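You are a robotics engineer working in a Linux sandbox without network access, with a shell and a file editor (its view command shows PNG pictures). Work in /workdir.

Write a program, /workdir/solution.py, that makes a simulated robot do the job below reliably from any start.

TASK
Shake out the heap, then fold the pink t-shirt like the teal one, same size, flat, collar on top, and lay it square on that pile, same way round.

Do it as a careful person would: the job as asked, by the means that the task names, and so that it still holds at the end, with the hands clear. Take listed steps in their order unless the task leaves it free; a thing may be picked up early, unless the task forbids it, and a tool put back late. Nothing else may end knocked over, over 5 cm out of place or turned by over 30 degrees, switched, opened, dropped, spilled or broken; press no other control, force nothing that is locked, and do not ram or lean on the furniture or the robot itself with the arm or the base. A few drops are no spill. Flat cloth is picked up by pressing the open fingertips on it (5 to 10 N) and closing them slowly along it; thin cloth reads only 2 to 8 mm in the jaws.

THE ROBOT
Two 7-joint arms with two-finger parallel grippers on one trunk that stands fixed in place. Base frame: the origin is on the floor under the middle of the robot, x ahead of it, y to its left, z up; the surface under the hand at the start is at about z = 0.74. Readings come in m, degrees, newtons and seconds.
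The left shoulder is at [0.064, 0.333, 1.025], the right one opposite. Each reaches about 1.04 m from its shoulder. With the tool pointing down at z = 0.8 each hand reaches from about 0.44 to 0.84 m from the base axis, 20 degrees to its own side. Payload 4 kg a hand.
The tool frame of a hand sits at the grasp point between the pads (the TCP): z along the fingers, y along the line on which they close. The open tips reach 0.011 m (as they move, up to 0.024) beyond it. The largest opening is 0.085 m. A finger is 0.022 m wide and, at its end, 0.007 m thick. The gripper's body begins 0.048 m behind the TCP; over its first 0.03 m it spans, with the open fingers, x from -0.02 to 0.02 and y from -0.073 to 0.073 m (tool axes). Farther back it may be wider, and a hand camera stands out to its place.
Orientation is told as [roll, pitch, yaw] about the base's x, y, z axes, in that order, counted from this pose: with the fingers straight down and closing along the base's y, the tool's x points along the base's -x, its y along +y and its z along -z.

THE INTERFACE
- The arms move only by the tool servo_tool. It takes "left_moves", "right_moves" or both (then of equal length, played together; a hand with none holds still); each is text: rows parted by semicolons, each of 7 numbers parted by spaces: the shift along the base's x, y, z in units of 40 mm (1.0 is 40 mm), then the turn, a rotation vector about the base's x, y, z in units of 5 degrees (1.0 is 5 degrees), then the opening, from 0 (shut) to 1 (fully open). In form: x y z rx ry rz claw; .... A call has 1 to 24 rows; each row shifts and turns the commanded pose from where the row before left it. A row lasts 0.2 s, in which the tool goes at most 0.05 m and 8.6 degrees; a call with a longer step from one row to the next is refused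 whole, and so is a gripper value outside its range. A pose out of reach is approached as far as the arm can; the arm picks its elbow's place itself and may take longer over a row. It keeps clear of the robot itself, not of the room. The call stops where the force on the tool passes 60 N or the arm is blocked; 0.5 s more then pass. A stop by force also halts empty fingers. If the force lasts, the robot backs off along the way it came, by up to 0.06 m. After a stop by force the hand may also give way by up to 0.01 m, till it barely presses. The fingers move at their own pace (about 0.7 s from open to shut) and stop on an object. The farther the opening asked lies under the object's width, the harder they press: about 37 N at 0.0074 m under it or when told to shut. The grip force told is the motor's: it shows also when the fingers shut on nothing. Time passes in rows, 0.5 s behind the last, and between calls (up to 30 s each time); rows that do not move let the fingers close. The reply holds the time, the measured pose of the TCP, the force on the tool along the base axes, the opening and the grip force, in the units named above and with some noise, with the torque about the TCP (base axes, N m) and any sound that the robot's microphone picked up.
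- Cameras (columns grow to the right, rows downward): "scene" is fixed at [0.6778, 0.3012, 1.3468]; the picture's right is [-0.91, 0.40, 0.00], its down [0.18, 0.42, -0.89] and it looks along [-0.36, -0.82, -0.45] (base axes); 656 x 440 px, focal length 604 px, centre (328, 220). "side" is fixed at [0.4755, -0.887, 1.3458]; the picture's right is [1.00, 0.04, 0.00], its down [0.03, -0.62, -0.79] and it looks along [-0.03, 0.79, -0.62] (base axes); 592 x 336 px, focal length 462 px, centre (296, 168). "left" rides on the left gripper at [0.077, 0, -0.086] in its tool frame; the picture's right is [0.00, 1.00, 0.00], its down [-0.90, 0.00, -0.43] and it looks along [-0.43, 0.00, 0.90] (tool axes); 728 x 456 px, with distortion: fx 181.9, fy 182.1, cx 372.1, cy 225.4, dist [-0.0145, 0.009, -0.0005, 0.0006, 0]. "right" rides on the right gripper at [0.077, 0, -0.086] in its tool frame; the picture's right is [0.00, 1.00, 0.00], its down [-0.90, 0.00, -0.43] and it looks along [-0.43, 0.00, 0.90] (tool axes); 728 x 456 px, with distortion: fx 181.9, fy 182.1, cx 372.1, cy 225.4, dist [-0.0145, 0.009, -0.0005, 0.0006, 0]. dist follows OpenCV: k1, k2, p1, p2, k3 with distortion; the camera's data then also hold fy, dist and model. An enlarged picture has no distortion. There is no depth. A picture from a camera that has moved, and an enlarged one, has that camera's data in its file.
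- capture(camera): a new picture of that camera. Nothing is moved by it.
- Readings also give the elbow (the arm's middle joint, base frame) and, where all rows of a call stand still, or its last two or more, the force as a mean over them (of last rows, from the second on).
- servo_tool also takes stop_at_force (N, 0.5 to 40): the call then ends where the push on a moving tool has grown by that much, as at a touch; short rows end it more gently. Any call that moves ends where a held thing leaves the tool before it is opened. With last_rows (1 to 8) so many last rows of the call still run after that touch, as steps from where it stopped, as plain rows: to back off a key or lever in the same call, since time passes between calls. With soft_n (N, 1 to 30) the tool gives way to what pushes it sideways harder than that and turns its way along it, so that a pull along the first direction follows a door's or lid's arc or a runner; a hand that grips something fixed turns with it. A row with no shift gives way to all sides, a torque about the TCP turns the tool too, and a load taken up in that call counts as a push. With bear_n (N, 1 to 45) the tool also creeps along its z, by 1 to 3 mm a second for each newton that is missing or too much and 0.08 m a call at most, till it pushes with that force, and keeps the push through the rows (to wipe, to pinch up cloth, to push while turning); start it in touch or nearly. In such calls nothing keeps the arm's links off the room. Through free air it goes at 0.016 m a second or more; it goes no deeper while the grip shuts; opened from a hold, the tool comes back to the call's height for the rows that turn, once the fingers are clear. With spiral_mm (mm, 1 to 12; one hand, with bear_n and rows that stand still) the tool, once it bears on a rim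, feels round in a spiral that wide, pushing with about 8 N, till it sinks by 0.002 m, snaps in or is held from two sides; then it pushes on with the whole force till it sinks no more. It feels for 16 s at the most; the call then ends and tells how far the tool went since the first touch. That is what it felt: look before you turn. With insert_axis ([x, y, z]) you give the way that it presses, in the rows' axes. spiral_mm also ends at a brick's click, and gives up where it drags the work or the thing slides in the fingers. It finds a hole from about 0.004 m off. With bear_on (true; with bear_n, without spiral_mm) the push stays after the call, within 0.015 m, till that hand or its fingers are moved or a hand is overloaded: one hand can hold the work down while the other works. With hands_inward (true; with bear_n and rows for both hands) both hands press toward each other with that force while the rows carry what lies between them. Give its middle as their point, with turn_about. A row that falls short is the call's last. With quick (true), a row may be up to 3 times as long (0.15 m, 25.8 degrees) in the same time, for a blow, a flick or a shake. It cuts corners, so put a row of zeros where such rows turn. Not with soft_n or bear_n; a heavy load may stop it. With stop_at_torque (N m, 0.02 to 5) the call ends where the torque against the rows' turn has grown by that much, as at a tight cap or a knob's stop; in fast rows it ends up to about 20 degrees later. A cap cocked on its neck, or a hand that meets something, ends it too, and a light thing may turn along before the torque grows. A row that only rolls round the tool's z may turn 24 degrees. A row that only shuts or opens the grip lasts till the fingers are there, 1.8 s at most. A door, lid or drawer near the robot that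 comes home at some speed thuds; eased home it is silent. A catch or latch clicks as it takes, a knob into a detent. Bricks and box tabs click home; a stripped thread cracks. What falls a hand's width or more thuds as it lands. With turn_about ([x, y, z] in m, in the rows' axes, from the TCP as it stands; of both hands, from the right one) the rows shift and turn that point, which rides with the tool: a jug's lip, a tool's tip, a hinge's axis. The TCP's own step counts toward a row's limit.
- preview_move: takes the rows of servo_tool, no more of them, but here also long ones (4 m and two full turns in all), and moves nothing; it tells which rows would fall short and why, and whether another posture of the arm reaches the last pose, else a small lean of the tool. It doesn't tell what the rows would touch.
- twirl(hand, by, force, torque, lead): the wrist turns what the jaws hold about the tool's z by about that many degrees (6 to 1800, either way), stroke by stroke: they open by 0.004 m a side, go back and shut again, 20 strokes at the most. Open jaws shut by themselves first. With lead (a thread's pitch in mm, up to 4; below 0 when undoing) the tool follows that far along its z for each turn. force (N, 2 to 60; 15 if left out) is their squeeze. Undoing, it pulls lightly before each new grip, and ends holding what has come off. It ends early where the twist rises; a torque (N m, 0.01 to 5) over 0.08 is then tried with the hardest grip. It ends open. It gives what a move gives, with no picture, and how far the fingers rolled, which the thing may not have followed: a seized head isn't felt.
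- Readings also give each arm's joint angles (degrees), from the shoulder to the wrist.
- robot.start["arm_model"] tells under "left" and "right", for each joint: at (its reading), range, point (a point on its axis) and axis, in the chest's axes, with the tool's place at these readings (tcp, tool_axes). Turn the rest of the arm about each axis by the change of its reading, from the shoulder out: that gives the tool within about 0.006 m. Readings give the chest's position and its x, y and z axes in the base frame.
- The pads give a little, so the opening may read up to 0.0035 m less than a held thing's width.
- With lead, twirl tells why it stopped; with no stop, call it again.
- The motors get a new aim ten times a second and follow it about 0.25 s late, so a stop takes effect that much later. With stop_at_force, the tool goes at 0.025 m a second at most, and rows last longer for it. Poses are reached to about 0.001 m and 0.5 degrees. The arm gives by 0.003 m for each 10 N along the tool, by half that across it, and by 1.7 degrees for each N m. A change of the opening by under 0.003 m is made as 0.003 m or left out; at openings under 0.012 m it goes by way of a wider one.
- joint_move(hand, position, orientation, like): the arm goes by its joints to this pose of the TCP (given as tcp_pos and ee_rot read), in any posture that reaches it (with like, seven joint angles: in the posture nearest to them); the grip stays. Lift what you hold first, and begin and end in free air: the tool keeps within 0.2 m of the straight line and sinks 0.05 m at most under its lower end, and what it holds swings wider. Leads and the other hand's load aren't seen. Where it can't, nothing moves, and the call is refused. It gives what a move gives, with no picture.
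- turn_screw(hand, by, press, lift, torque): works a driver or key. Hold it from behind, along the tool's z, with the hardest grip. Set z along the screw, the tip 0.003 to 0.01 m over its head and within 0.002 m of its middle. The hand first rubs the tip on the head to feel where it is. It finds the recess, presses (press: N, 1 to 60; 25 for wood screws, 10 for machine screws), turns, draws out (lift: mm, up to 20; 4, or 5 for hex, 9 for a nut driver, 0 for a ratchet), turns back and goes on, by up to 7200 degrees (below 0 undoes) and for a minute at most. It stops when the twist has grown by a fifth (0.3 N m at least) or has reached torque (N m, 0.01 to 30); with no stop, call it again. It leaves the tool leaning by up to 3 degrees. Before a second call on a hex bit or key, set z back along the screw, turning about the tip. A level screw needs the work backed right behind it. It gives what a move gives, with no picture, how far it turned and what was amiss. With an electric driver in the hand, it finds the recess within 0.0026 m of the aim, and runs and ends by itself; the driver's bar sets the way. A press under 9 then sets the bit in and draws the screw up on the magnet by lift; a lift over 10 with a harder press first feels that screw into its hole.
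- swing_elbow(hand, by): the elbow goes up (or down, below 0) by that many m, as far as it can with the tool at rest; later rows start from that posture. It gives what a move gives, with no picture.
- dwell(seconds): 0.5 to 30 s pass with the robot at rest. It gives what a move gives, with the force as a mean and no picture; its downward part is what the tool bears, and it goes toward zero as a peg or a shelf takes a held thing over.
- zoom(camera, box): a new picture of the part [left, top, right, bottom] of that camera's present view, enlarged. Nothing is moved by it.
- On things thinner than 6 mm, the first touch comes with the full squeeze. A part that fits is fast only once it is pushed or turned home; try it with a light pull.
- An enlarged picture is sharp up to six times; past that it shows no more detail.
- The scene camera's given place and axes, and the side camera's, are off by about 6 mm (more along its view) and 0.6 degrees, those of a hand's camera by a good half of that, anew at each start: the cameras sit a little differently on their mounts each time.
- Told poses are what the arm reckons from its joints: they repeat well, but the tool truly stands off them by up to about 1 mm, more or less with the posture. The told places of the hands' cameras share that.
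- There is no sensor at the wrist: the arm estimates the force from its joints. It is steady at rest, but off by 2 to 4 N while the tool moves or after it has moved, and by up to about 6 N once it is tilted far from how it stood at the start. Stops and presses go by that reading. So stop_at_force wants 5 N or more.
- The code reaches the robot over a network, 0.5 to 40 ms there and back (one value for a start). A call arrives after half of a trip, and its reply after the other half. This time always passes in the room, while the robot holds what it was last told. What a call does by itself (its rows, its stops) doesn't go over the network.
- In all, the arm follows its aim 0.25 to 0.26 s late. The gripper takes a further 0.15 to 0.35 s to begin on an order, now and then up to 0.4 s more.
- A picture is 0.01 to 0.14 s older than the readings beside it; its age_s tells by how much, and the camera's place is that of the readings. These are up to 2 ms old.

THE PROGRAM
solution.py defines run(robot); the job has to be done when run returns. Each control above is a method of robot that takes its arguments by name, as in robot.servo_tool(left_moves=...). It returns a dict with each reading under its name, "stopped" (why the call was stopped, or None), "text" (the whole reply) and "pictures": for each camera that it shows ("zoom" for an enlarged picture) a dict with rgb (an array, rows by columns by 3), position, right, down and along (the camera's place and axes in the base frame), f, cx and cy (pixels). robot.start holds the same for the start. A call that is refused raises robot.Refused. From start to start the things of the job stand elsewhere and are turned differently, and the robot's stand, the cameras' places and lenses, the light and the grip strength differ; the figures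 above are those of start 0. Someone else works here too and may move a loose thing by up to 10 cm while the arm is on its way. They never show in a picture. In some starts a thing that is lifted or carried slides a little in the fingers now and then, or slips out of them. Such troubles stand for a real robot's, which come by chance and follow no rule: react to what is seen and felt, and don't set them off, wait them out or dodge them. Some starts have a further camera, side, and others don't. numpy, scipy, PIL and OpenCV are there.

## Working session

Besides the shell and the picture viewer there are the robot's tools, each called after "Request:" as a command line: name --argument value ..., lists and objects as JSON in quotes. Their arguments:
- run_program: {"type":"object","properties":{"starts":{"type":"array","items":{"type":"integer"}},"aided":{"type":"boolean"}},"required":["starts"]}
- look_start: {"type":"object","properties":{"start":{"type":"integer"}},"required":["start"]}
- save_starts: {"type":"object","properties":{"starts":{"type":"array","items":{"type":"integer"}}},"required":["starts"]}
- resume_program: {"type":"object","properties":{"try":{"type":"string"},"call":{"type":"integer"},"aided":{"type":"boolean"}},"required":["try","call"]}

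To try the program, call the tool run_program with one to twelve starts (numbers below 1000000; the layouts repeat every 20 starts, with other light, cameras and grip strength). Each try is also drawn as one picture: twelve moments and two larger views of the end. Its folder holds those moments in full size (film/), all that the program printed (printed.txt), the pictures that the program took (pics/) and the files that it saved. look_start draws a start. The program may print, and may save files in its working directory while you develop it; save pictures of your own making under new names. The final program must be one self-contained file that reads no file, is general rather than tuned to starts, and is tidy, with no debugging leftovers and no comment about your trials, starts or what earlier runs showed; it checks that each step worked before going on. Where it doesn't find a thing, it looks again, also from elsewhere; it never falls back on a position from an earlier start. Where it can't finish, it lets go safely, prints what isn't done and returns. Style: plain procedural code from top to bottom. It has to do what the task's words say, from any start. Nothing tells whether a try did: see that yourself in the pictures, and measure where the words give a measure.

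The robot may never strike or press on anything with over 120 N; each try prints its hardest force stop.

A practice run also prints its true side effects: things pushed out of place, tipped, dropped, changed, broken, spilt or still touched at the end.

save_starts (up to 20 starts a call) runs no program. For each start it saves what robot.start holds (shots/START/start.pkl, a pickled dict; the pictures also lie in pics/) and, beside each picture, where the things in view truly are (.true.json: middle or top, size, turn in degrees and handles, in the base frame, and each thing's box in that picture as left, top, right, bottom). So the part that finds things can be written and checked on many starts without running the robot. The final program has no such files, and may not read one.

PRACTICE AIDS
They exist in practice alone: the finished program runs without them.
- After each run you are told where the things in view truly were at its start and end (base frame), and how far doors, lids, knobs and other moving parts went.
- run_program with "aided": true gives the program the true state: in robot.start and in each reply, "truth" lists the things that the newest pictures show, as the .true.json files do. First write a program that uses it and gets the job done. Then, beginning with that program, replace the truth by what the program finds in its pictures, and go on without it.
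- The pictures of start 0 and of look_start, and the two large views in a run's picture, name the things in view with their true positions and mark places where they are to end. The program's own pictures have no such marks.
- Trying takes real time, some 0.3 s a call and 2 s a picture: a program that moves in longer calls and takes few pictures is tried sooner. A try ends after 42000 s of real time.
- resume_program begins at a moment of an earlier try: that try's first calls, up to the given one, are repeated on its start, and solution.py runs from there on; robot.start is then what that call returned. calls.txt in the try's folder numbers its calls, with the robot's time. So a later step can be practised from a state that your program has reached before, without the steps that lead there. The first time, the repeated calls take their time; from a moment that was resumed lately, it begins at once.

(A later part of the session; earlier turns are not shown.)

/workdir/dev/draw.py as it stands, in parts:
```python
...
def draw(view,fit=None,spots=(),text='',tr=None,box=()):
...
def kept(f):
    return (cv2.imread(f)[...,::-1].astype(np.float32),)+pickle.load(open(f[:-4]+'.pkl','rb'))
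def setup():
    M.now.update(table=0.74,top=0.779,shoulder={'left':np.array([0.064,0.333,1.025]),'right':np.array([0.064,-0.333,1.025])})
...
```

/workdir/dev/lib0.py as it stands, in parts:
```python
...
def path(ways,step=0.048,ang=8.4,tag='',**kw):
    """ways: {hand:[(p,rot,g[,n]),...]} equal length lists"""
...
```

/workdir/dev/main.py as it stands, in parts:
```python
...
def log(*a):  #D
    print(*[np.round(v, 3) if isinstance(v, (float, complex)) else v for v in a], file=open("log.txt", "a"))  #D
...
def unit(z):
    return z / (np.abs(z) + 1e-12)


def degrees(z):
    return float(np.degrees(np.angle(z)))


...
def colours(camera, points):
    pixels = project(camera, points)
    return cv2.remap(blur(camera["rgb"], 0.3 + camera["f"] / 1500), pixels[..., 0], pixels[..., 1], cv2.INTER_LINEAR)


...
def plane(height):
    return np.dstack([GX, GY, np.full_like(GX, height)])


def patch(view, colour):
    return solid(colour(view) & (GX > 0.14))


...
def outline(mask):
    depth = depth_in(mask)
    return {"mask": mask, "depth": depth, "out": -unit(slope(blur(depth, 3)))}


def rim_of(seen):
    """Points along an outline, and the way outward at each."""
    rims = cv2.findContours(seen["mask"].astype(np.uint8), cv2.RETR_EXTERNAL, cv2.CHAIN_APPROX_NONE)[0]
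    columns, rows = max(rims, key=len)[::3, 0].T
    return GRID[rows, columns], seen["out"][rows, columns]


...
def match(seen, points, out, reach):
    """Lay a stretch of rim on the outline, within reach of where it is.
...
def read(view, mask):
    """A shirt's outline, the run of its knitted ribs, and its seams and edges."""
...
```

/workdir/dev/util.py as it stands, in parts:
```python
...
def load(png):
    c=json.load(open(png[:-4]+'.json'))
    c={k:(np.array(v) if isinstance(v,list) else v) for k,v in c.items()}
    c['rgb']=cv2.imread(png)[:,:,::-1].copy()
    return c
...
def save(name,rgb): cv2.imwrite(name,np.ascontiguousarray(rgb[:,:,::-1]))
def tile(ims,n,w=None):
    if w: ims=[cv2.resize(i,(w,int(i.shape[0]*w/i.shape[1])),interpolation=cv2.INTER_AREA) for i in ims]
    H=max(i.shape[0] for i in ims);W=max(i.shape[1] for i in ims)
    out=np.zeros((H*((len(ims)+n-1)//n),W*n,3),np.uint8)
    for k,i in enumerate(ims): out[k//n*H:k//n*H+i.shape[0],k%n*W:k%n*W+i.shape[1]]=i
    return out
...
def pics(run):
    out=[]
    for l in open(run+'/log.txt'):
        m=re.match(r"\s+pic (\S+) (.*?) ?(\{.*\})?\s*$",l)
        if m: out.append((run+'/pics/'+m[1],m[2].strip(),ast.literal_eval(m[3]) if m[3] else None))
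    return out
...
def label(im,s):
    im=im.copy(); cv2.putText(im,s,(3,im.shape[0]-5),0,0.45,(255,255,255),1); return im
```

View /workdir/view/a.png

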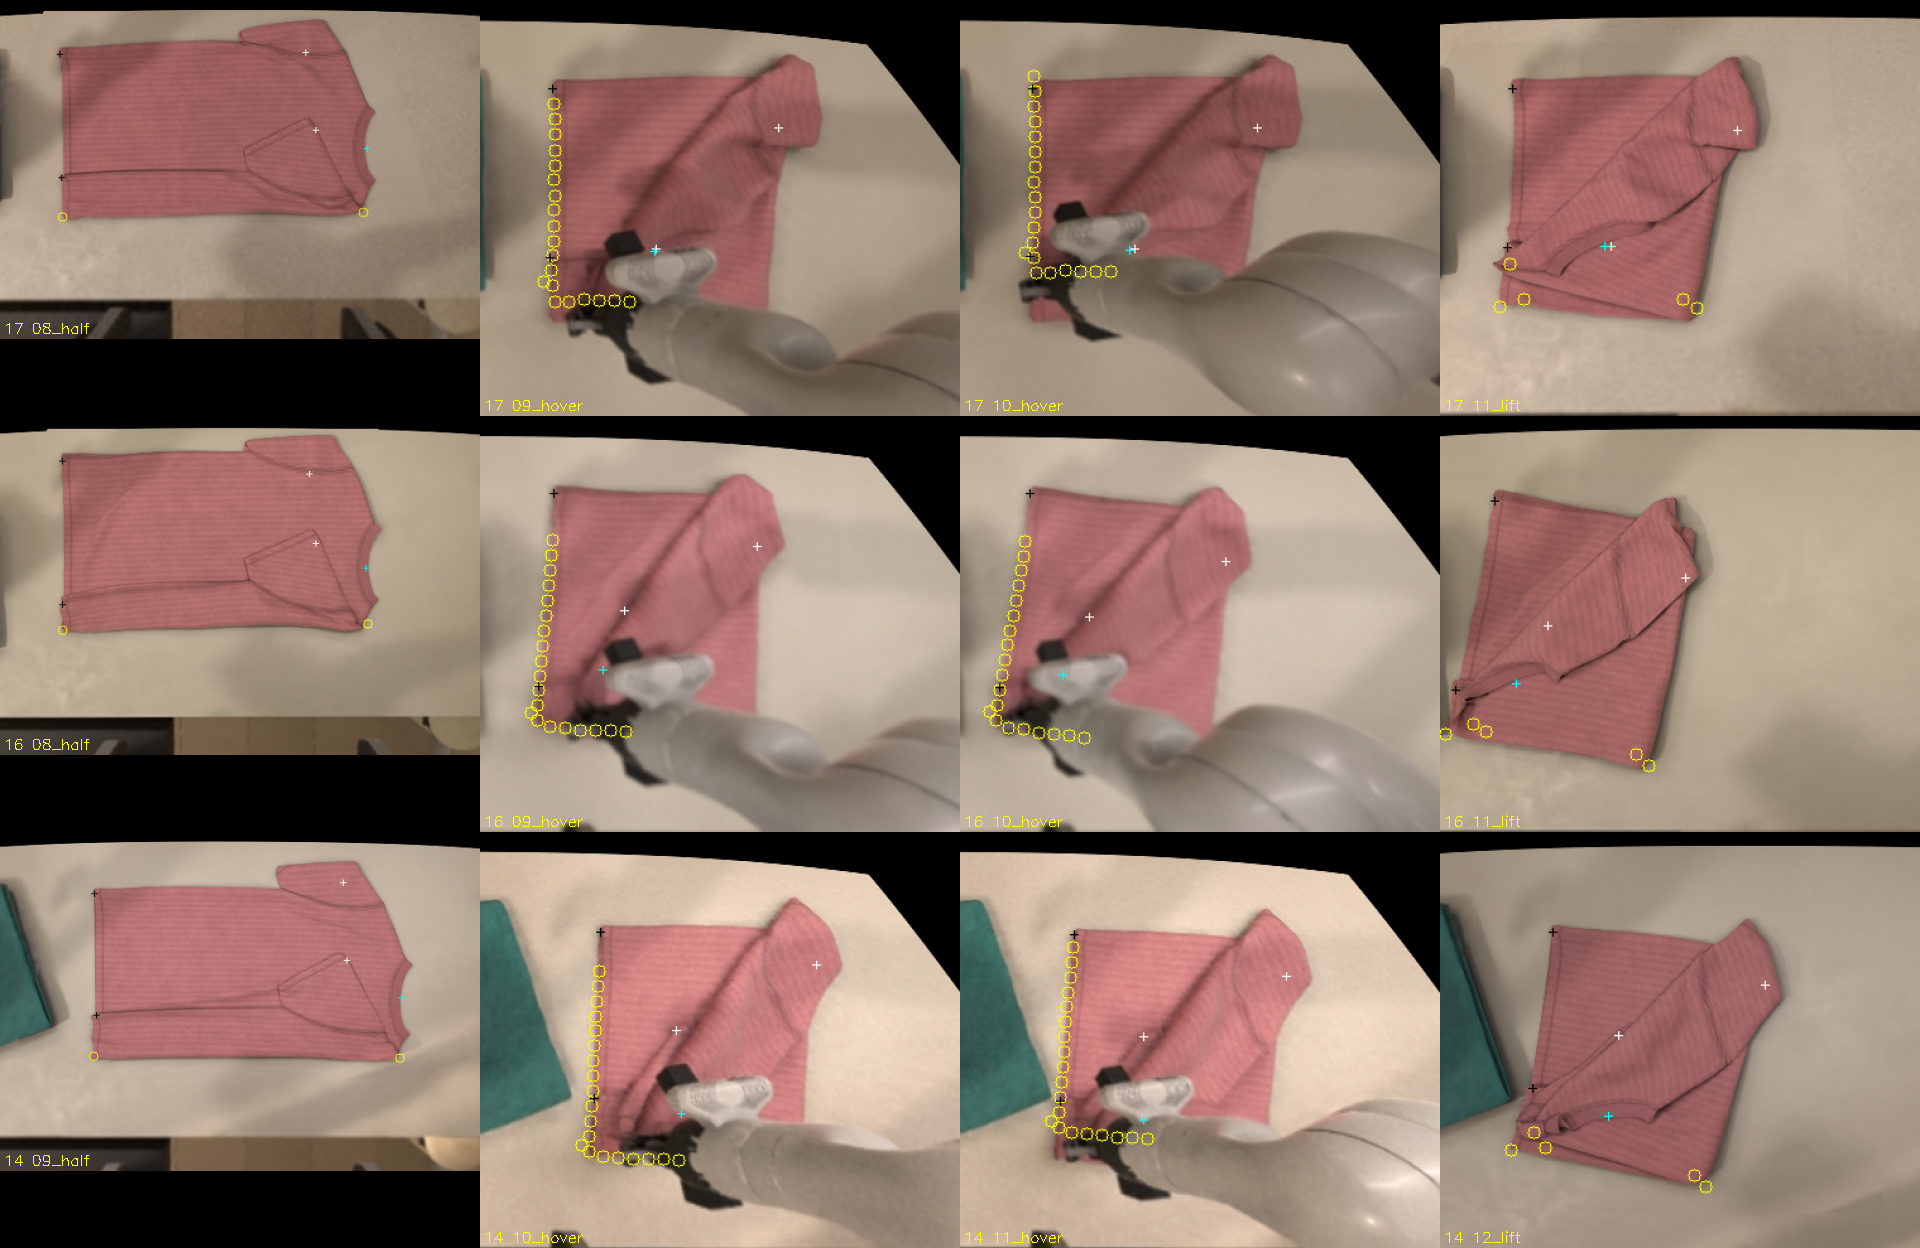

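```bash
cd /workdir; grep -n "package" runs/010_start16/log.txt; awk '/package/{f=1} f' runs/010_start16/log.txt | cut -c1-250 | head -70; cat dev/util.py; cat dev/draw.py
```

```text
314:  package: lower 0.285 upper 0.326 length 0.387 hem off 0.024
  package: lower 0.285 upper 0.326 length 0.387 hem off 0.024
[over 7r] real 39 sim 263.4 (+3.5)  
     l:[0.3581, -0.1734, 0.7858] F[-0.6, 0.7, 0.1] w0.0512 g0.1 q[65, 52, 12, 74, -12, 54, -120] [69.  0.  0.] 
     r:[0.3226, -0.4143, 0.7875] F[1.2, 2.0, 2.5] w0.0515 g0.0 q[-76, 58, -52, 116, 20, 50, 114] [99. 36.  0.]
[down 2r] real 136 sim 265.8 (+2.4)  
     l:[0.362, -0.1763, 0.7653] F[2.4, 0.3, 11.1] w0.0531 g3.6 q[65, 54, 12, 75, -12, 51, -121] [69.  0.  0.] 
     r:[0.3255, -0.4149, 0.7667] F[3.1, 2.5, 19.0] w0.0536 g4.3 q[-76, 60, -50, 116, 22, 46, 115] [98. 36.  0.]
[shut 1r] real 137 sim 267.5 (+1.7)  
     l:[0.3606, -0.1782, 0.7706] F[0.7, -1.4, 14.6] w0.0072 g18.7 q[65, 54, 12, 76, -12, 51, -120] [69.  0.  0.] 
     r:[0.3269, -0.4148, 0.7707] F[7.4, 3.6, 30.6] w0.0091 g11.5 q[-76, 60, -51, 116, 21, 47, 114] [98. 36.  0.]
     SHORT 0.012 []
[lift 10r] real 252 sim 270.4 (+2.9)  
     l:[0.4351, -0.1725, 1.314] F[-1.7, -7.6, -2.6] w0.0064 g16.4 q[55, 18, 12, 51, -18, 70, -116] [ 81. -35. -30.] 
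     r:[0.3962, -0.4207, 1.3219] F[-1.2, 6.8, 0.3] w0.0051 g13.4 q[-61, -11, -27, 70, -17, 93, 110] [ 81.   0. -30.]
     SHORT 0.015 []
   pic 192_scene.png lifted {'own_corners': [[0.479, -0.151, 1.23], [0.397, -0.199, 0.916], [0.348, -0.276, 0.863], [0.428, -0.25, 1.136]], 'lies_open': 0.09, 'neck': [0.498, -0.169, 1.185]}
   pic 193_right.png lifted {'own_corners': [[0.479, -0.151, 1.23], [0.404, -0.2, 0.916], [0.354, -0.277, 0.86], [0.427, -0.25, 1.136]], 'lies_open': 0.09, 'neck': [0.498, -0.169, 1.184]}
   pic 194_left.png lifted {'own_corners': [[0.479, -0.151, 1.23], [0.411, -0.201, 0.915], [0.359, -0.279, 0.858], [0.427, -0.25, 1.136]], 'lies_open': 0.08, 'neck': [0.497, -0.169, 1.184]}
   pic 195_side.png lifted {'own_corners': [[0.48, -0.151, 1.23], [0.429, -0.204, 0.915], [0.379, -0.281, 0.85], [0.428, -0.249, 1.136]], 'lies_open': 0.07, 'neck': [0.496, -0.168, 1.184]}
[turn 4r] real 119 sim 272.1 (+1.7)  
     l:[0.5414, -0.0351, 1.3278] F[-4.8, -5.0, 0.6] w0.0064 g16.0 q[61, 8, 19, 69, 16, 53, -97] [ 41.  20. -50.] 
     r:[0.3672, -0.2074, 1.3307] F[3.0, 5.4, 0.4] w0.0051 g12.5 q[-71, -20, -48, 64, -31, 107, 51] [ 41.  22. -10.]
   pic 197_left.png glance {'own_corners': [[0.591, 0.008, 1.273], [0.566, -0.008, 0.933], [0.549, -0.114, 0.861], [0.523, -0.082, 1.151]], 'lies_open': 0.08, 'neck': [0.597, -0.001, 1.221]}
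  follow pile 0.608 0.003j 0.0 None None
  lay {'along': np.float64(-0.04034147864564197), 'held': np.float64(-0.005), 'loose': np.float64(0.005)}
[over pile 7r] real 188 sim 275.0 (+2.9)  
     l:[0.578, 0.1521, 1.2847] F[-5.3, -1.5, 0.4] w0.0064 g17.0 q[20, 2, 21, 85, -45, 57, -2] [  1.  36. -45.] 
     r:[0.3439, 0.1191, 1.289] F[7.1, 0.6, 0.4] w0.0048 g12.7 q[-90, -37, -73, 45, -66, 111, -31] [ 1. 16. 20.]
   pic 199_scene.png over pile {'own_corners': [[0.643, 0.172, 1.238], [0.618, 0.185, 0.893], [0.542, 0.154, 0.819], [0.541, 0.144, 1.109]], 'lies_open': 0.08, 'neck': [0.649, 0.159, 1.185]}
   pic 200_right.png over pile {'own_corners': [[0.643, 0.171, 1.238], [0.619, 0.184, 0.893], [0.542, 0.153, 0.819], [0.542, 0.144, 1.109]], 'lies_open': 0.07, 'neck': [0.649, 0.159, 1.185]}
   pic 201_left.png over pile {'own_corners': [[0.643, 0.171, 1.238], [0.619, 0.183, 0.893], [0.543, 0.15, 0.818], [0.542, 0.144, 1.109]], 'lies_open': 0.07, 'neck': [0.649, 0.159, 1.185]}
   pic 202_side.png over pile {'own_corners': [[0.643, 0.171, 1.238], [0.619, 0.18, 0.893], [0.545, 0.144, 0.818], [0.542, 0.142, 1.109]], 'lies_open': 0.07, 'neck': [0.649, 0.158, 1.185]}
[flap 8r] real 148 sim 277.2 (+2.2)  
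     l:[0.5839, -0.0728, 1.0677] F[-7.3, 0.9, 0.4] w0.0061 g16.4 q[46, 23, 15, 89, -21, 29, -29] [  1.  30. -30.] 
     r:[0.3534, -0.0999, 1.07] F[5.4, 2.5, 0.1] w0.0048 g12.4 q[-89, -29, -81, 99, -42, 90, 12] [ 1.  0. 15.]
   pic 204_scene.png flap {'own_corners': [[0.652, -0.061, 1.015], [0.614, 0.072, 0.781], [0.546, 0.106, 0.78], [0.54, -0.073, 0.888]], 'lies_open': 0.17, 'neck': [0.653, -0.066, 0.964]}
   pic 205_right.png flap {'own_corners': [[0.652, -0.061, 1.015], [0.614, 0.072, 0.781], [0.546, 0.106, 0.78], [0.54, -0.073, 0.888]], 'lies_open': 0.17, 'neck': [0.653, -0.067, 0.964]}
   pic 206_left.png flap {'own_corners': [[0.652, -0.061, 1.015], [0.614, 0.072, 0.781], [0.546, 0.106, 0.78], [0.54, -0.075, 0.888]], 'lies_open': 0.17, 'neck': [0.653, -0.068, 0.963]}
   pic 207_side.png flap {'own_corners': [[0.652, -0.061, 1.015], [0.614, 0.072, 0.781], [0.546, 0.106, 0.78], [0.54, -0.076, 0.888]], 'lies_open': 0.17, 'neck': [0.653, -0.068, 0.963]}
[panel 8r] real 134 sim 279.4 (+2.2)  
     l:[0.5884, 0.185, 0.8261] F[-5.6, -1.3, -0.1] w0.0061 g16.0 q[1, 45, -1, 88, -33, 51, 20] [  1.   0. -25.] 
     r:[0.3484, 0.1654, 0.825] F[3.6, 2.0, 3.8] w0.0048 g12.3 q[-97, -72, -105, 56, -58, 97, -29] [  1.  -3. -12.]
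[let go 6r] real 179 sim 283.1 (+3.7)  
     l:[0.5916, 0.2149, 0.9962] F[-0.1, 0.7, 0.0] w0.0381 g0.1 q[-1, 33, 2, 76, -28, 74, 10] [  1.   0. -25.] 
     r:[0.3434, 0.1959, 0.9938] F[-0.9, 3.4, 2.1] w0.0387 g0.1 q[-101, -61, -103, 38, -56, 111, -38] [ 1. -0. -7.]
REFUSED joint_move it found no way there; nothing moved
TROUBLE it found no way there; nothing moved
[put down 1r] real 8 sim 286.2 (+3.1)  
     l:[0.5916, 0.215, 0.9969] F[0.0, 0.8, -0.6] w0.068 g0.1 q[-1, 33, 2, 76, -28, 74, 10] [  1.   0. -26.]
[put down 1r] real 6 sim 288.3 (+2.1)  
     r:[0.3438, 0.1956, 0.996] F[-1.4, 2.7, 0.5] w0.068 g0.0 q[-101, -61, -103, 37, -56, 111, -38] [ 1. -1. -8.]
[put down 3r] real 3 sim 289.5 (+1.2)  
     r:[0.3431, -0.0048, 1.0618] F[-0.7, 3.6, 1.7] w0.0675 g0.0 q[-89, -44, -91, 76, -38, 102, -9] [ 1. -1. -8.]
[put down 3r] real 3 sim 290.6 (+1.1)  
     l:[0.5911, 0.4146, 1.0594] F[0.4, -1.2, -2.4] w0.068 g0.0 q[-21, 38, 4, 56, -26, 96, 22] [  1.   0. -26.]
[lookout] real 10 sim 294.5 (+3.9)  
     r:[0.4183, -0.6199, 1.2396] F[-0.5, 2.1, 0.1] w0.0675 g0.0 q[-50, 23, -19, 43, 5, 111, 35] [0. 5. 0.]
[ 1r] real 4 sim 295.8 (+1.3)  
     r:[0.4183, -0.6201, 1.2394] F[-0.8, 2.5, 0.5] w0.0851 g0.0 q[-50, 23, -19, 43, 5, 111, 35] [0. 5. 0.]
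[lookout] real 11 sim 300.1 (+4.3)  
     l:[0.4381, 0.0, 1.1899] F[0.6, 1.0, 0.1] w0.068 g0.0 q[30, 28, -30, 46, 19, 105, -51] [0. 5. 0.]
[ 1r] real 3 sim 301.2 (+1.1)  
     l:[0.4381, 0.0, 1.1898] F[0.8, 1.1, 0.1] w0.0851 g0.0 q[30, 28, -30, 46, 19, 105, -51] [0. 5. 0.]
   pic 221_left.png glance {'own_corners': [[0.646, 0.135, 0.791], [0.614, 0.072, 0.781], [0.546, 0.106, 0.78], [0.535, 0.011, 0.793]], 'lies_open': 0.26, 'neck': [0.64, 0.082, 0.785]}
  follow pile 0.088 (-0+0j) 0.382 [0.508, 0.05, 0.769] -89.0
   pic 222_left.png glance {'own_corners': [[0.646, 0.135, 0.791], [0.614, 0.072, 0.781], [0.546, 0.106, 0.78], [0.535, 0.011, 0.793]], 'lies_open': 0.26, 'neck': [0.64, 0.082, 0.785]}
Traceback (most recent call last):
  File "solution.py", line 1204, in run
    crease, avoid, pair = open_further(crease, avoid)
                          ~~~~~~~~~~~~^^^^^^^^^^^^^^^
import numpy as np, cv2, json, pickle, glob
def load(png):
    c=json.load(open(png[:-4]+'.json'))
    c={k:(np.array(v) if isinstance(v,list) else v) for k,v in c.items()}
    c['rgb']=cv2.imread(png)[:,:,::-1].copy()
    return c
def project(c,P):
    P=np.asarray(P,float); d=P-np.asarray(c['position'])
    z=d@np.asarray(c['along']); z=np.where(z>1e-3,z,np.nan)
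    x=d@np.asarray(c['right'])/z; y=d@np.asarray(c['down'])/z
    if 'dist' in c and c['dist'] is not None:
        k1,k2,p1,p2,k3=c['dist']; r2=x*x+y*y; r2=np.where(r2>7,np.nan,r2)
        s=1+k1*r2+k2*r2*r2+k3*r2**3
        x,y=x*s+2*p1*x*y+p2*(r2+2*x*x), y*s+p1*(r2+2*y*y)+2*p2*x*y
    return np.stack([c['f']*x+c['cx'],c.get('fy',c['f'])*y+c['cy']],-1)
def ortho(c,z,x0=0.1,x1=1.0,y0=-1.5,y1=0.5,res=0.002):
    xs=np.arange(x1,x0,-res); ys=np.arange(y1,y0,-res)
    X,Y=np.meshgrid(xs,ys,indexing='ij')
    uv=np.nan_to_num(project(c,np.stack([X,Y,np.full_like(X,z)],-1)),nan=-9).astype(np.float32)
    return cv2.remap(c['rgb'],uv[...,0],uv[...,1],cv2.INTER_LINEAR)
def grid(im,x1=1.0,y1=0.5,res=0.002,step=0.1):
    im=im.copy()
    for x in np.arange(np.floor(x1/step)*step,x1-im.shape[0]*res,-step):
        r=int(round((x1-x)/res)); cv2.line(im,(0,r),(8,r),(255,255,0),1); cv2.putText(im,f'{x:.1f}',(10,r+4),0,0.35,(255,255,0),1)
    for y in np.arange(np.floor(y1/step)*step,y1-im.shape[1]*res,-step):
        r=int(round((y1-y)/res)); cv2.line(im,(r,0),(r,8),(255,255,0),1); cv2.putText(im,f'{y:.1f}',(r-12,20),0,0.35,(255,255,0),1)
    return im
def save(name,rgb): cv2.imwrite(name,np.ascontiguousarray(rgb[:,:,::-1]))
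def tile(ims,n,w=None):
    if w: ims=[cv2.resize(i,(w,int(i.shape[0]*w/i.shape[1])),interpolation=cv2.INTER_AREA) for i in ims]
    H=max(i.shape[0] for i in ims);W=max(i.shape[1] for i in ims)
    out=np.zeros((H*((len(ims)+n-1)//n),W*n,3),np.uint8)
    for k,i in enumerate(ims): out[k//n*H:k//n*H+i.shape[0],k%n*W:k%n*W+i.shape[1]]=i
    return out
import re,ast,os
def pics(run):
    out=[]
    for l in open(run+'/log.txt'):
        m=re.match(r"\s+pic (\S+) (.*?) ?(\{.*\})?\s*$",l)
        if m: out.append((run+'/pics/'+m[1],m[2].strip(),ast.literal_eval(m[3]) if m[3] else None))
    return out
def marks(im,t,x1,y1,res):
    if not t: return im
    for p,n in zip(t['own_corners']+[t['neck']],['H1','H2','S1','S2','N']):
        c=(int((y1-p[1])/res),int((x1-p[0])/res)); cv2.circle(im,c,2,(0,0,255),-1); cv2.putText(im,n,(c[0]+3,c[1]-3),0,0.38,(0,0,160),1)
    return im
def label(im,s):
    im=im.copy(); cv2.putText(im,s,(3,im.shape[0]-5),0,0.45,(255,255,255),1); return im
import sys,pickle,glob; sys.path.insert(0,'/workdir/dev')
import util,numpy as np,cv2
import main as M
def px(p): return (int(round((p.imag-M.Y0)/M.RES)),int(round((p.real-M.X0)/M.RES)))
def show(a,x0=0.12,x1=0.86,y0=-1.15,y1=-0.1):
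    return np.ascontiguousarray(a[int((x0-M.X0)/M.RES):int((x1-M.X0)/M.RES),int((y0-M.Y0)/M.RES):int((y1-M.Y0)/M.RES)][::-1,::-1])
def draw(view,fit=None,spots=(),text='',tr=None,box=()):
    im=np.clip(view,0,255).astype(np.uint8).copy()
    if fit:
        q=M.both_sides(M.dots(M.OUTLINE,0.012)[0]); z=M.on_table(fit,q)[0]; over=M.beside(fit['origin']+fit['axis']*q,fit['fold'])<0
        for p,o in zip(z,over): cv2.circle(im,px(p),1,(0,160,0) if o else (0,0,255),-1)
    for p in spots: cv2.circle(im,px(p),5,(255,255,0),1)
    if tr and 'own_corners' in tr:
        for p,c in zip(tr['own_corners']+[tr['neck']],[(0,0,0),(0,0,0),(255,255,255),(255,255,255),(0,255,255)]): cv2.drawMarker(im,px(complex(*p[:2])),c,cv2.MARKER_CROSS,7)
    im=show(im,*box)
    for i,s in enumerate(text.split('\n')): cv2.putText(im,s,(3,14+16*i),0,0.48,(0,0,0),1)
    return im
def kept(f):
    return (cv2.imread(f)[...,::-1].astype(np.float32),)+pickle.load(open(f[:-4]+'.pkl','rb'))
def setup():
    M.now.update(table=0.74,top=0.779,shoulder={'left':np.array([0.064,0.333,1.025]),'right':np.array([0.064,-0.333,1.025])})
def sheet(runs,n=5,w=None,skip=('pile',),only=None):
    ims=[]
    for r in runs:
        for f in sorted(glob.glob(r+'/v*.png')):
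            tag=f.split('/v')[-1][:-4]
            if any(s in tag for s in skip) or (only and not any(s in tag for s in only)): continue
            v,fit,spots,tr,cr=kept(f)
            ims.append(draw(v,fit,spots,r.split('start')[-1]+' '+tag+(f" {fit['score']:.2f}" if fit else '')+(f" open {tr.get('lies_open')}" if tr else ''),tr,(0.12,0.86,-0.75,0.3) if 'result' in tag else ()))
    util.save('/workdir/view/a.png',util.tile(ims,n,w))
if __name__=='__main__': sheet(sys.argv[2:],int(sys.argv[1]),380)
```

```bash
cd /workdir; cat > dev/pp.py <<'EOF'
import sys,glob; sys.path.insert(0,'/workdir/dev')
import util,cv2,numpy as np
# usage: pp.py N W run nums...
n,w,run=int(sys.argv[1]),int(sys.argv[2]),sys.argv[3]
ims=[]
for k in sys.argv[4:]:
    for f in sorted(glob.glob(f'{run}/pics/{int(k):03d}_*.png')):
        im=cv2.imread(f)[...,::-1].copy(); ims.append(util.label(im,f.split('/')[-1]))
util.save('/workdir/view/a.png',util.tile(ims,n,w))
EOF
python3 dev/pp.py 3 640 runs/010_start16 192 195 199 202 204 207 221 200 205; ls runs/010_start16 runs/010_start16/film
```

```text
runs/010_start16:
calls.txt
film
film.png
log.txt
pics
printed.txt
solution.py
v01_pile.pkl
v01_pile.png
v02_pile.pkl
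v02_pile.png
v03_tip.pkl
v03_tip.png
v04_tip.pkl
v04_tip.png
v05_shoulder.pkl
v05_shoulder.png
v06_side.pkl
v06_side.png
v07_fold_side.pkl
v07_fold_side.png
v08_half.pkl
v08_half.png
v09_hover.pkl
v09_hover.png
v10_hover.pkl
v10_hover.png
v11_lift.pkl
v11_lift.png

runs/010_start16/film:
00_0s.png
01_27s.png
02_48s.png
03_75s.png
04_92s.png
05_111s.png
06_133s.png
07_162s.png
08_196s.png
09_247s.png
10_275s.png
11_302s.png
```

View /workdir/view/a.png

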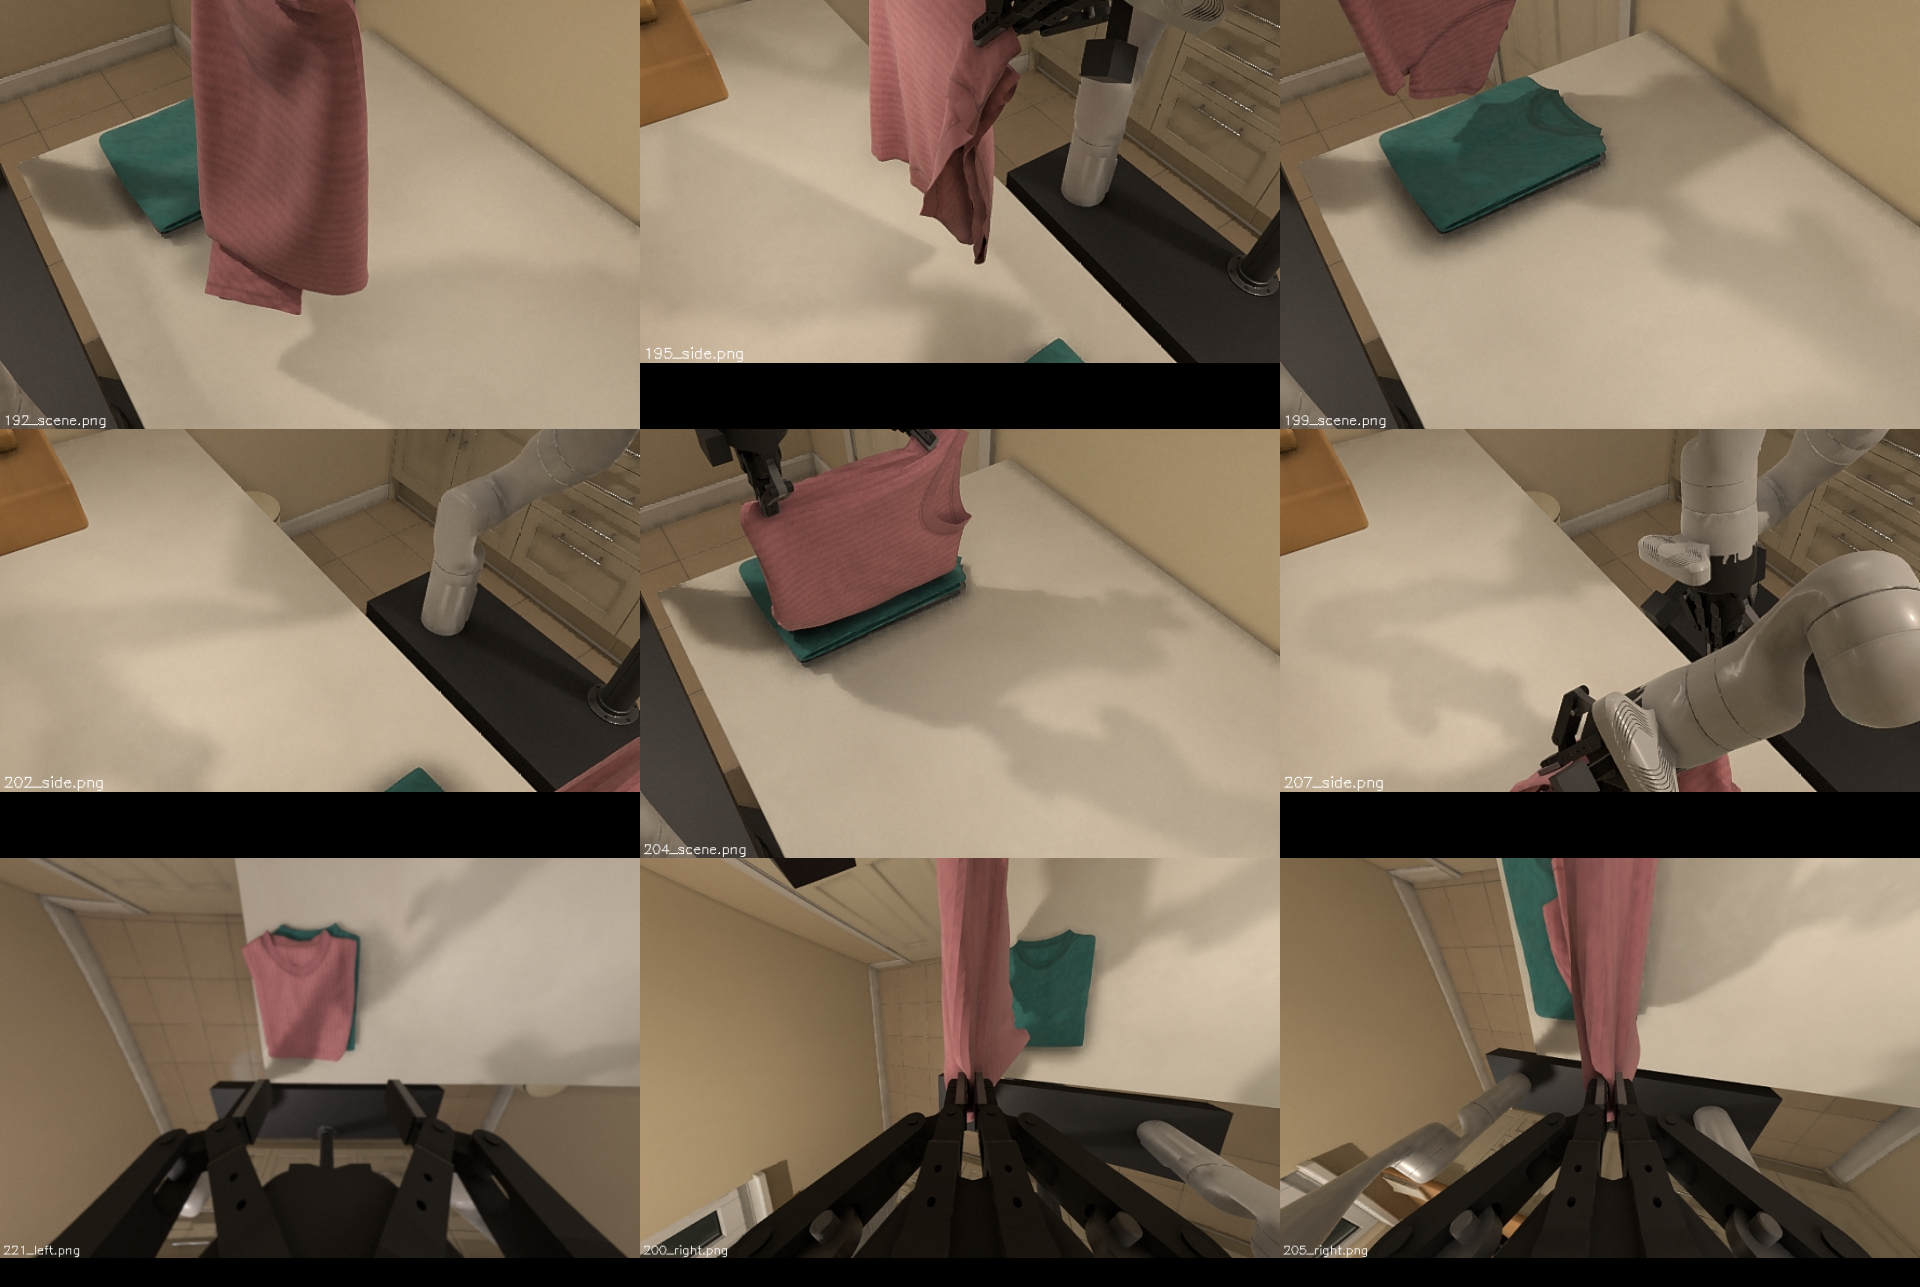

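```bash
cd /workdir; cat > dev/t7.py <<'EOF'
import sys,glob,pickle,re; sys.path.insert(0,'/workdir/dev')
import numpy as np, cv2, util, draw
import main as M
draw.setup(); ims=[]
for run in sorted(glob.glob('runs/010_start*')):
    fs=sorted(glob.glob(run+'/v*.png')); P=util.pics(run); L=open(run+'/log.txt').read().split('\n')
    for i,f in enumerate(fs):
        if 'half' in f and i+1<len(fs) and 'hover' in fs[i+1]:
            v,fit,spots,tr,cr=draw.kept(f); left,right=spots; inward=M.unit(1j*(right-left))
            k=[n for n,l in enumerate(L) if 'kept '+f.split('/v')[-1][:-4] in l][0]
            gl=[re.match(r"\s+pic (\S+)",l)[1] for l in L[k:] if 'pic' in l and 'glance' in l][:4]
            T={p[0].split('/')[-1]:p[2] for p in P}
            def see(n): 
                view=M.colours(util.load(run+'/pics/'+n),M.plane(0.745)); return dict(M.outline(M.patch(view,M.is_pink)),view=view)
            pts,out=M.rim_of(see(gl[0])); loc=(pts-left)/inward; m=(loc.imag>-0.17)&(loc.real>0.12)
            shift,turn=0.03*(1j-1)*inward,1; t0=[complex(*c[:2]) for c in T[gl[0]]['own_corners'][:2]]
            for n in gl[1:]:
                s=see(n); share,more,tw=M.match(s,shift+turn*pts[m],turn*out[m],0.07); shift,turn=more+tw*shift,tw*turn
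                t1=[complex(*c[:2]) for c in T[n]['own_corners'][:2]]
                print(run[-7:],n,round(share,2),'corner slid',np.round(shift+turn*left-left,3),round(M.degrees(turn),1),'err',[np.round(shift+turn*a-b,3) for a,b in zip(t0,t1)])
            ims.append(draw.draw(s['view'],None,list((shift+turn*pts[m])[::5])+[shift+turn*left],run[-7:],T[n],(0.2,0.86,-0.86,-0.1)))
util.save('view/a.png',util.tile(ims,5))
EOF
python3 dev/t7.py
```

```text
start12 203_left.png 0.96 corner slid (-0.021+0.032j) -0.7 err [np.complex128(-0+0.003j), np.complex128(0.001+0.001j)]
start12 205_left.png 0.96 corner slid (-0.021+0.038j) -1.6 err [np.complex128(-0.01-0j), np.complex128(0.001+0.002j)]
start12 211_left.png 0.94 corner slid (-0.012+0.053j) -4.0 err [np.complex128(-0.017+0.004j), np.complex128(-0+0.003j)]
start13 214_left.png 0.85 corner slid (-0.009+0.05j) -4.2 err [np.complex128(0.016-0.001j), np.complex128(0.012-0.004j)]
start13 216_left.png 0.86 corner slid (-0.017+0.08j) -6.2 err [np.complex128(0.016-0.002j), np.complex128(0.011-0.006j)]
start13 222_left.png 0.68 corner slid (-0.036+0.115j) -6.7 err [np.complex128(0.007+0.017j), np.complex128(0.014-0.006j)]
start14 194_left.png 0.95 corner slid (-0.02+0.034j) -2.7 err [np.complex128(0.001-0j), np.complex128(0.002+0.001j)]
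start14 196_left.png 0.97 corner slid (-0.023+0.059j) -5.3 err [np.complex128(0.002-0j), np.complex128(0.003-0j)]
start14 201_left.png 0.94 corner slid (-0.018+0.078j) -8.0 err [np.complex128(-0.014+0.001j), np.complex128(0.001+0.001j)]
start16 174_left.png 0.95 corner slid (-0.022+0.047j) -4.2 err [np.complex128(-0.006-0.001j), np.complex128(0.001+0j)]
start16 176_left.png 0.95 corner slid (-0.018+0.084j) -8.7 err [np.complex128(-0.002+0.002j), np.complex128(0.002+0.002j)]
start16 182_left.png 0.97 corner slid (-0.026+0.126j) -11.6 err [np.complex128(-0.005+0.002j), np.complex128(0.002+0.001j)]
start17 166_left.png 0.96 corner slid (-0.019+0.032j) -2.5 err [np.complex128(-0+0.004j), np.complex128(0.002+0.001j)]
start17 168_left.png 0.96 corner slid (-0.019+0.031j) -2.2 err [np.complex128(-0.001+0.002j), np.complex128(0.002+0.001j)]
start17 173_left.png 0.94 corner slid (-0.018+0.036j) -3.1 err [np.complex128(-0.015+0.001j), np.complex128(0.002+0j)]
start18 204_left.png 0.96 corner slid (-0.009+0.041j) -4.9 err [np.complex128(0.005-0.002j), np.complex128(0.001+0.001j)]
start18 206_left.png 0.96 corner slid (-0.006+0.059j) -8.0 err [np.complex128(0.003-0.001j), np.complex128(0.002+0j)]
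start18 217_left.png 0.95 corner slid (-0.002+0.07j) -9.8 err [np.complex128(-0.011+0.005j), np.complex128(0.003-0j)]
start19 175_left.png 0.95 corner slid (-0.023+0.053j) -4.9 err [np.complex128(0.001+0.002j), np.complex128(0.003-0.002j)]
start19 177_left.png 0.96 corner slid (-0.027+0.083j) -7.6 err [np.complex128(-0.001+0.002j), np.complex128(0.001-0.002j)]
start19 183_left.png 0.96 corner slid (-0.016+0.118j) -12.7 err [np.complex128(-0.004+0.002j), np.complex128(-0.001j)]
start20 204_left.png 0.95 corner slid (-0.005+0.045j) -4.2 err [np.complex128(-0.003-0.002j), np.complex128(-0+0.003j)]
start20 206_left.png 0.95 corner slid (0.01+0.068j) -8.7 err [np.complex128(-0.012+0.002j), np.complex128(0.002+0j)]
start20 212_left.png 0.96 corner slid (0.039+0.093j) -14.3 err [np.complex128(-0.017+0.002j), np.complex128(0.001+0.002j)]
start22 177_left.png 0.95 corner slid (-0.02+0.053j) -5.1 err [np.complex128(-0.001+0.002j), np.complex128(0.002+0.001j)]
start22 179_left.png 0.95 corner slid (-0.02+0.082j) -8.9 err [np.complex128(0.001+0.001j), np.complex128(0.003+0j)]
start22 185_left.png 0.82 corner slid (-0.031+0.111j) -10.5 err [np.complex128(-0.002-0.003j), np.complex128(0.002+0.002j)]
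start23 175_left.png 0.95 corner slid (-0.013+0.037j) -4.5 err [np.complex128(-0.003+0.003j), np.complex128(0.002+0.002j)]
start23 177_left.png 0.95 corner slid (-0.01+0.043j) -5.3 err [np.complex128(-0.004+0.005j), np.complex128(0.004+0.002j)]
start23 183_left.png 0.93 corner slid (-0.009+0.049j) -6.0 err [np.complex128(-0.018+0.004j), np.complex128(0.002+0.002j)]
```

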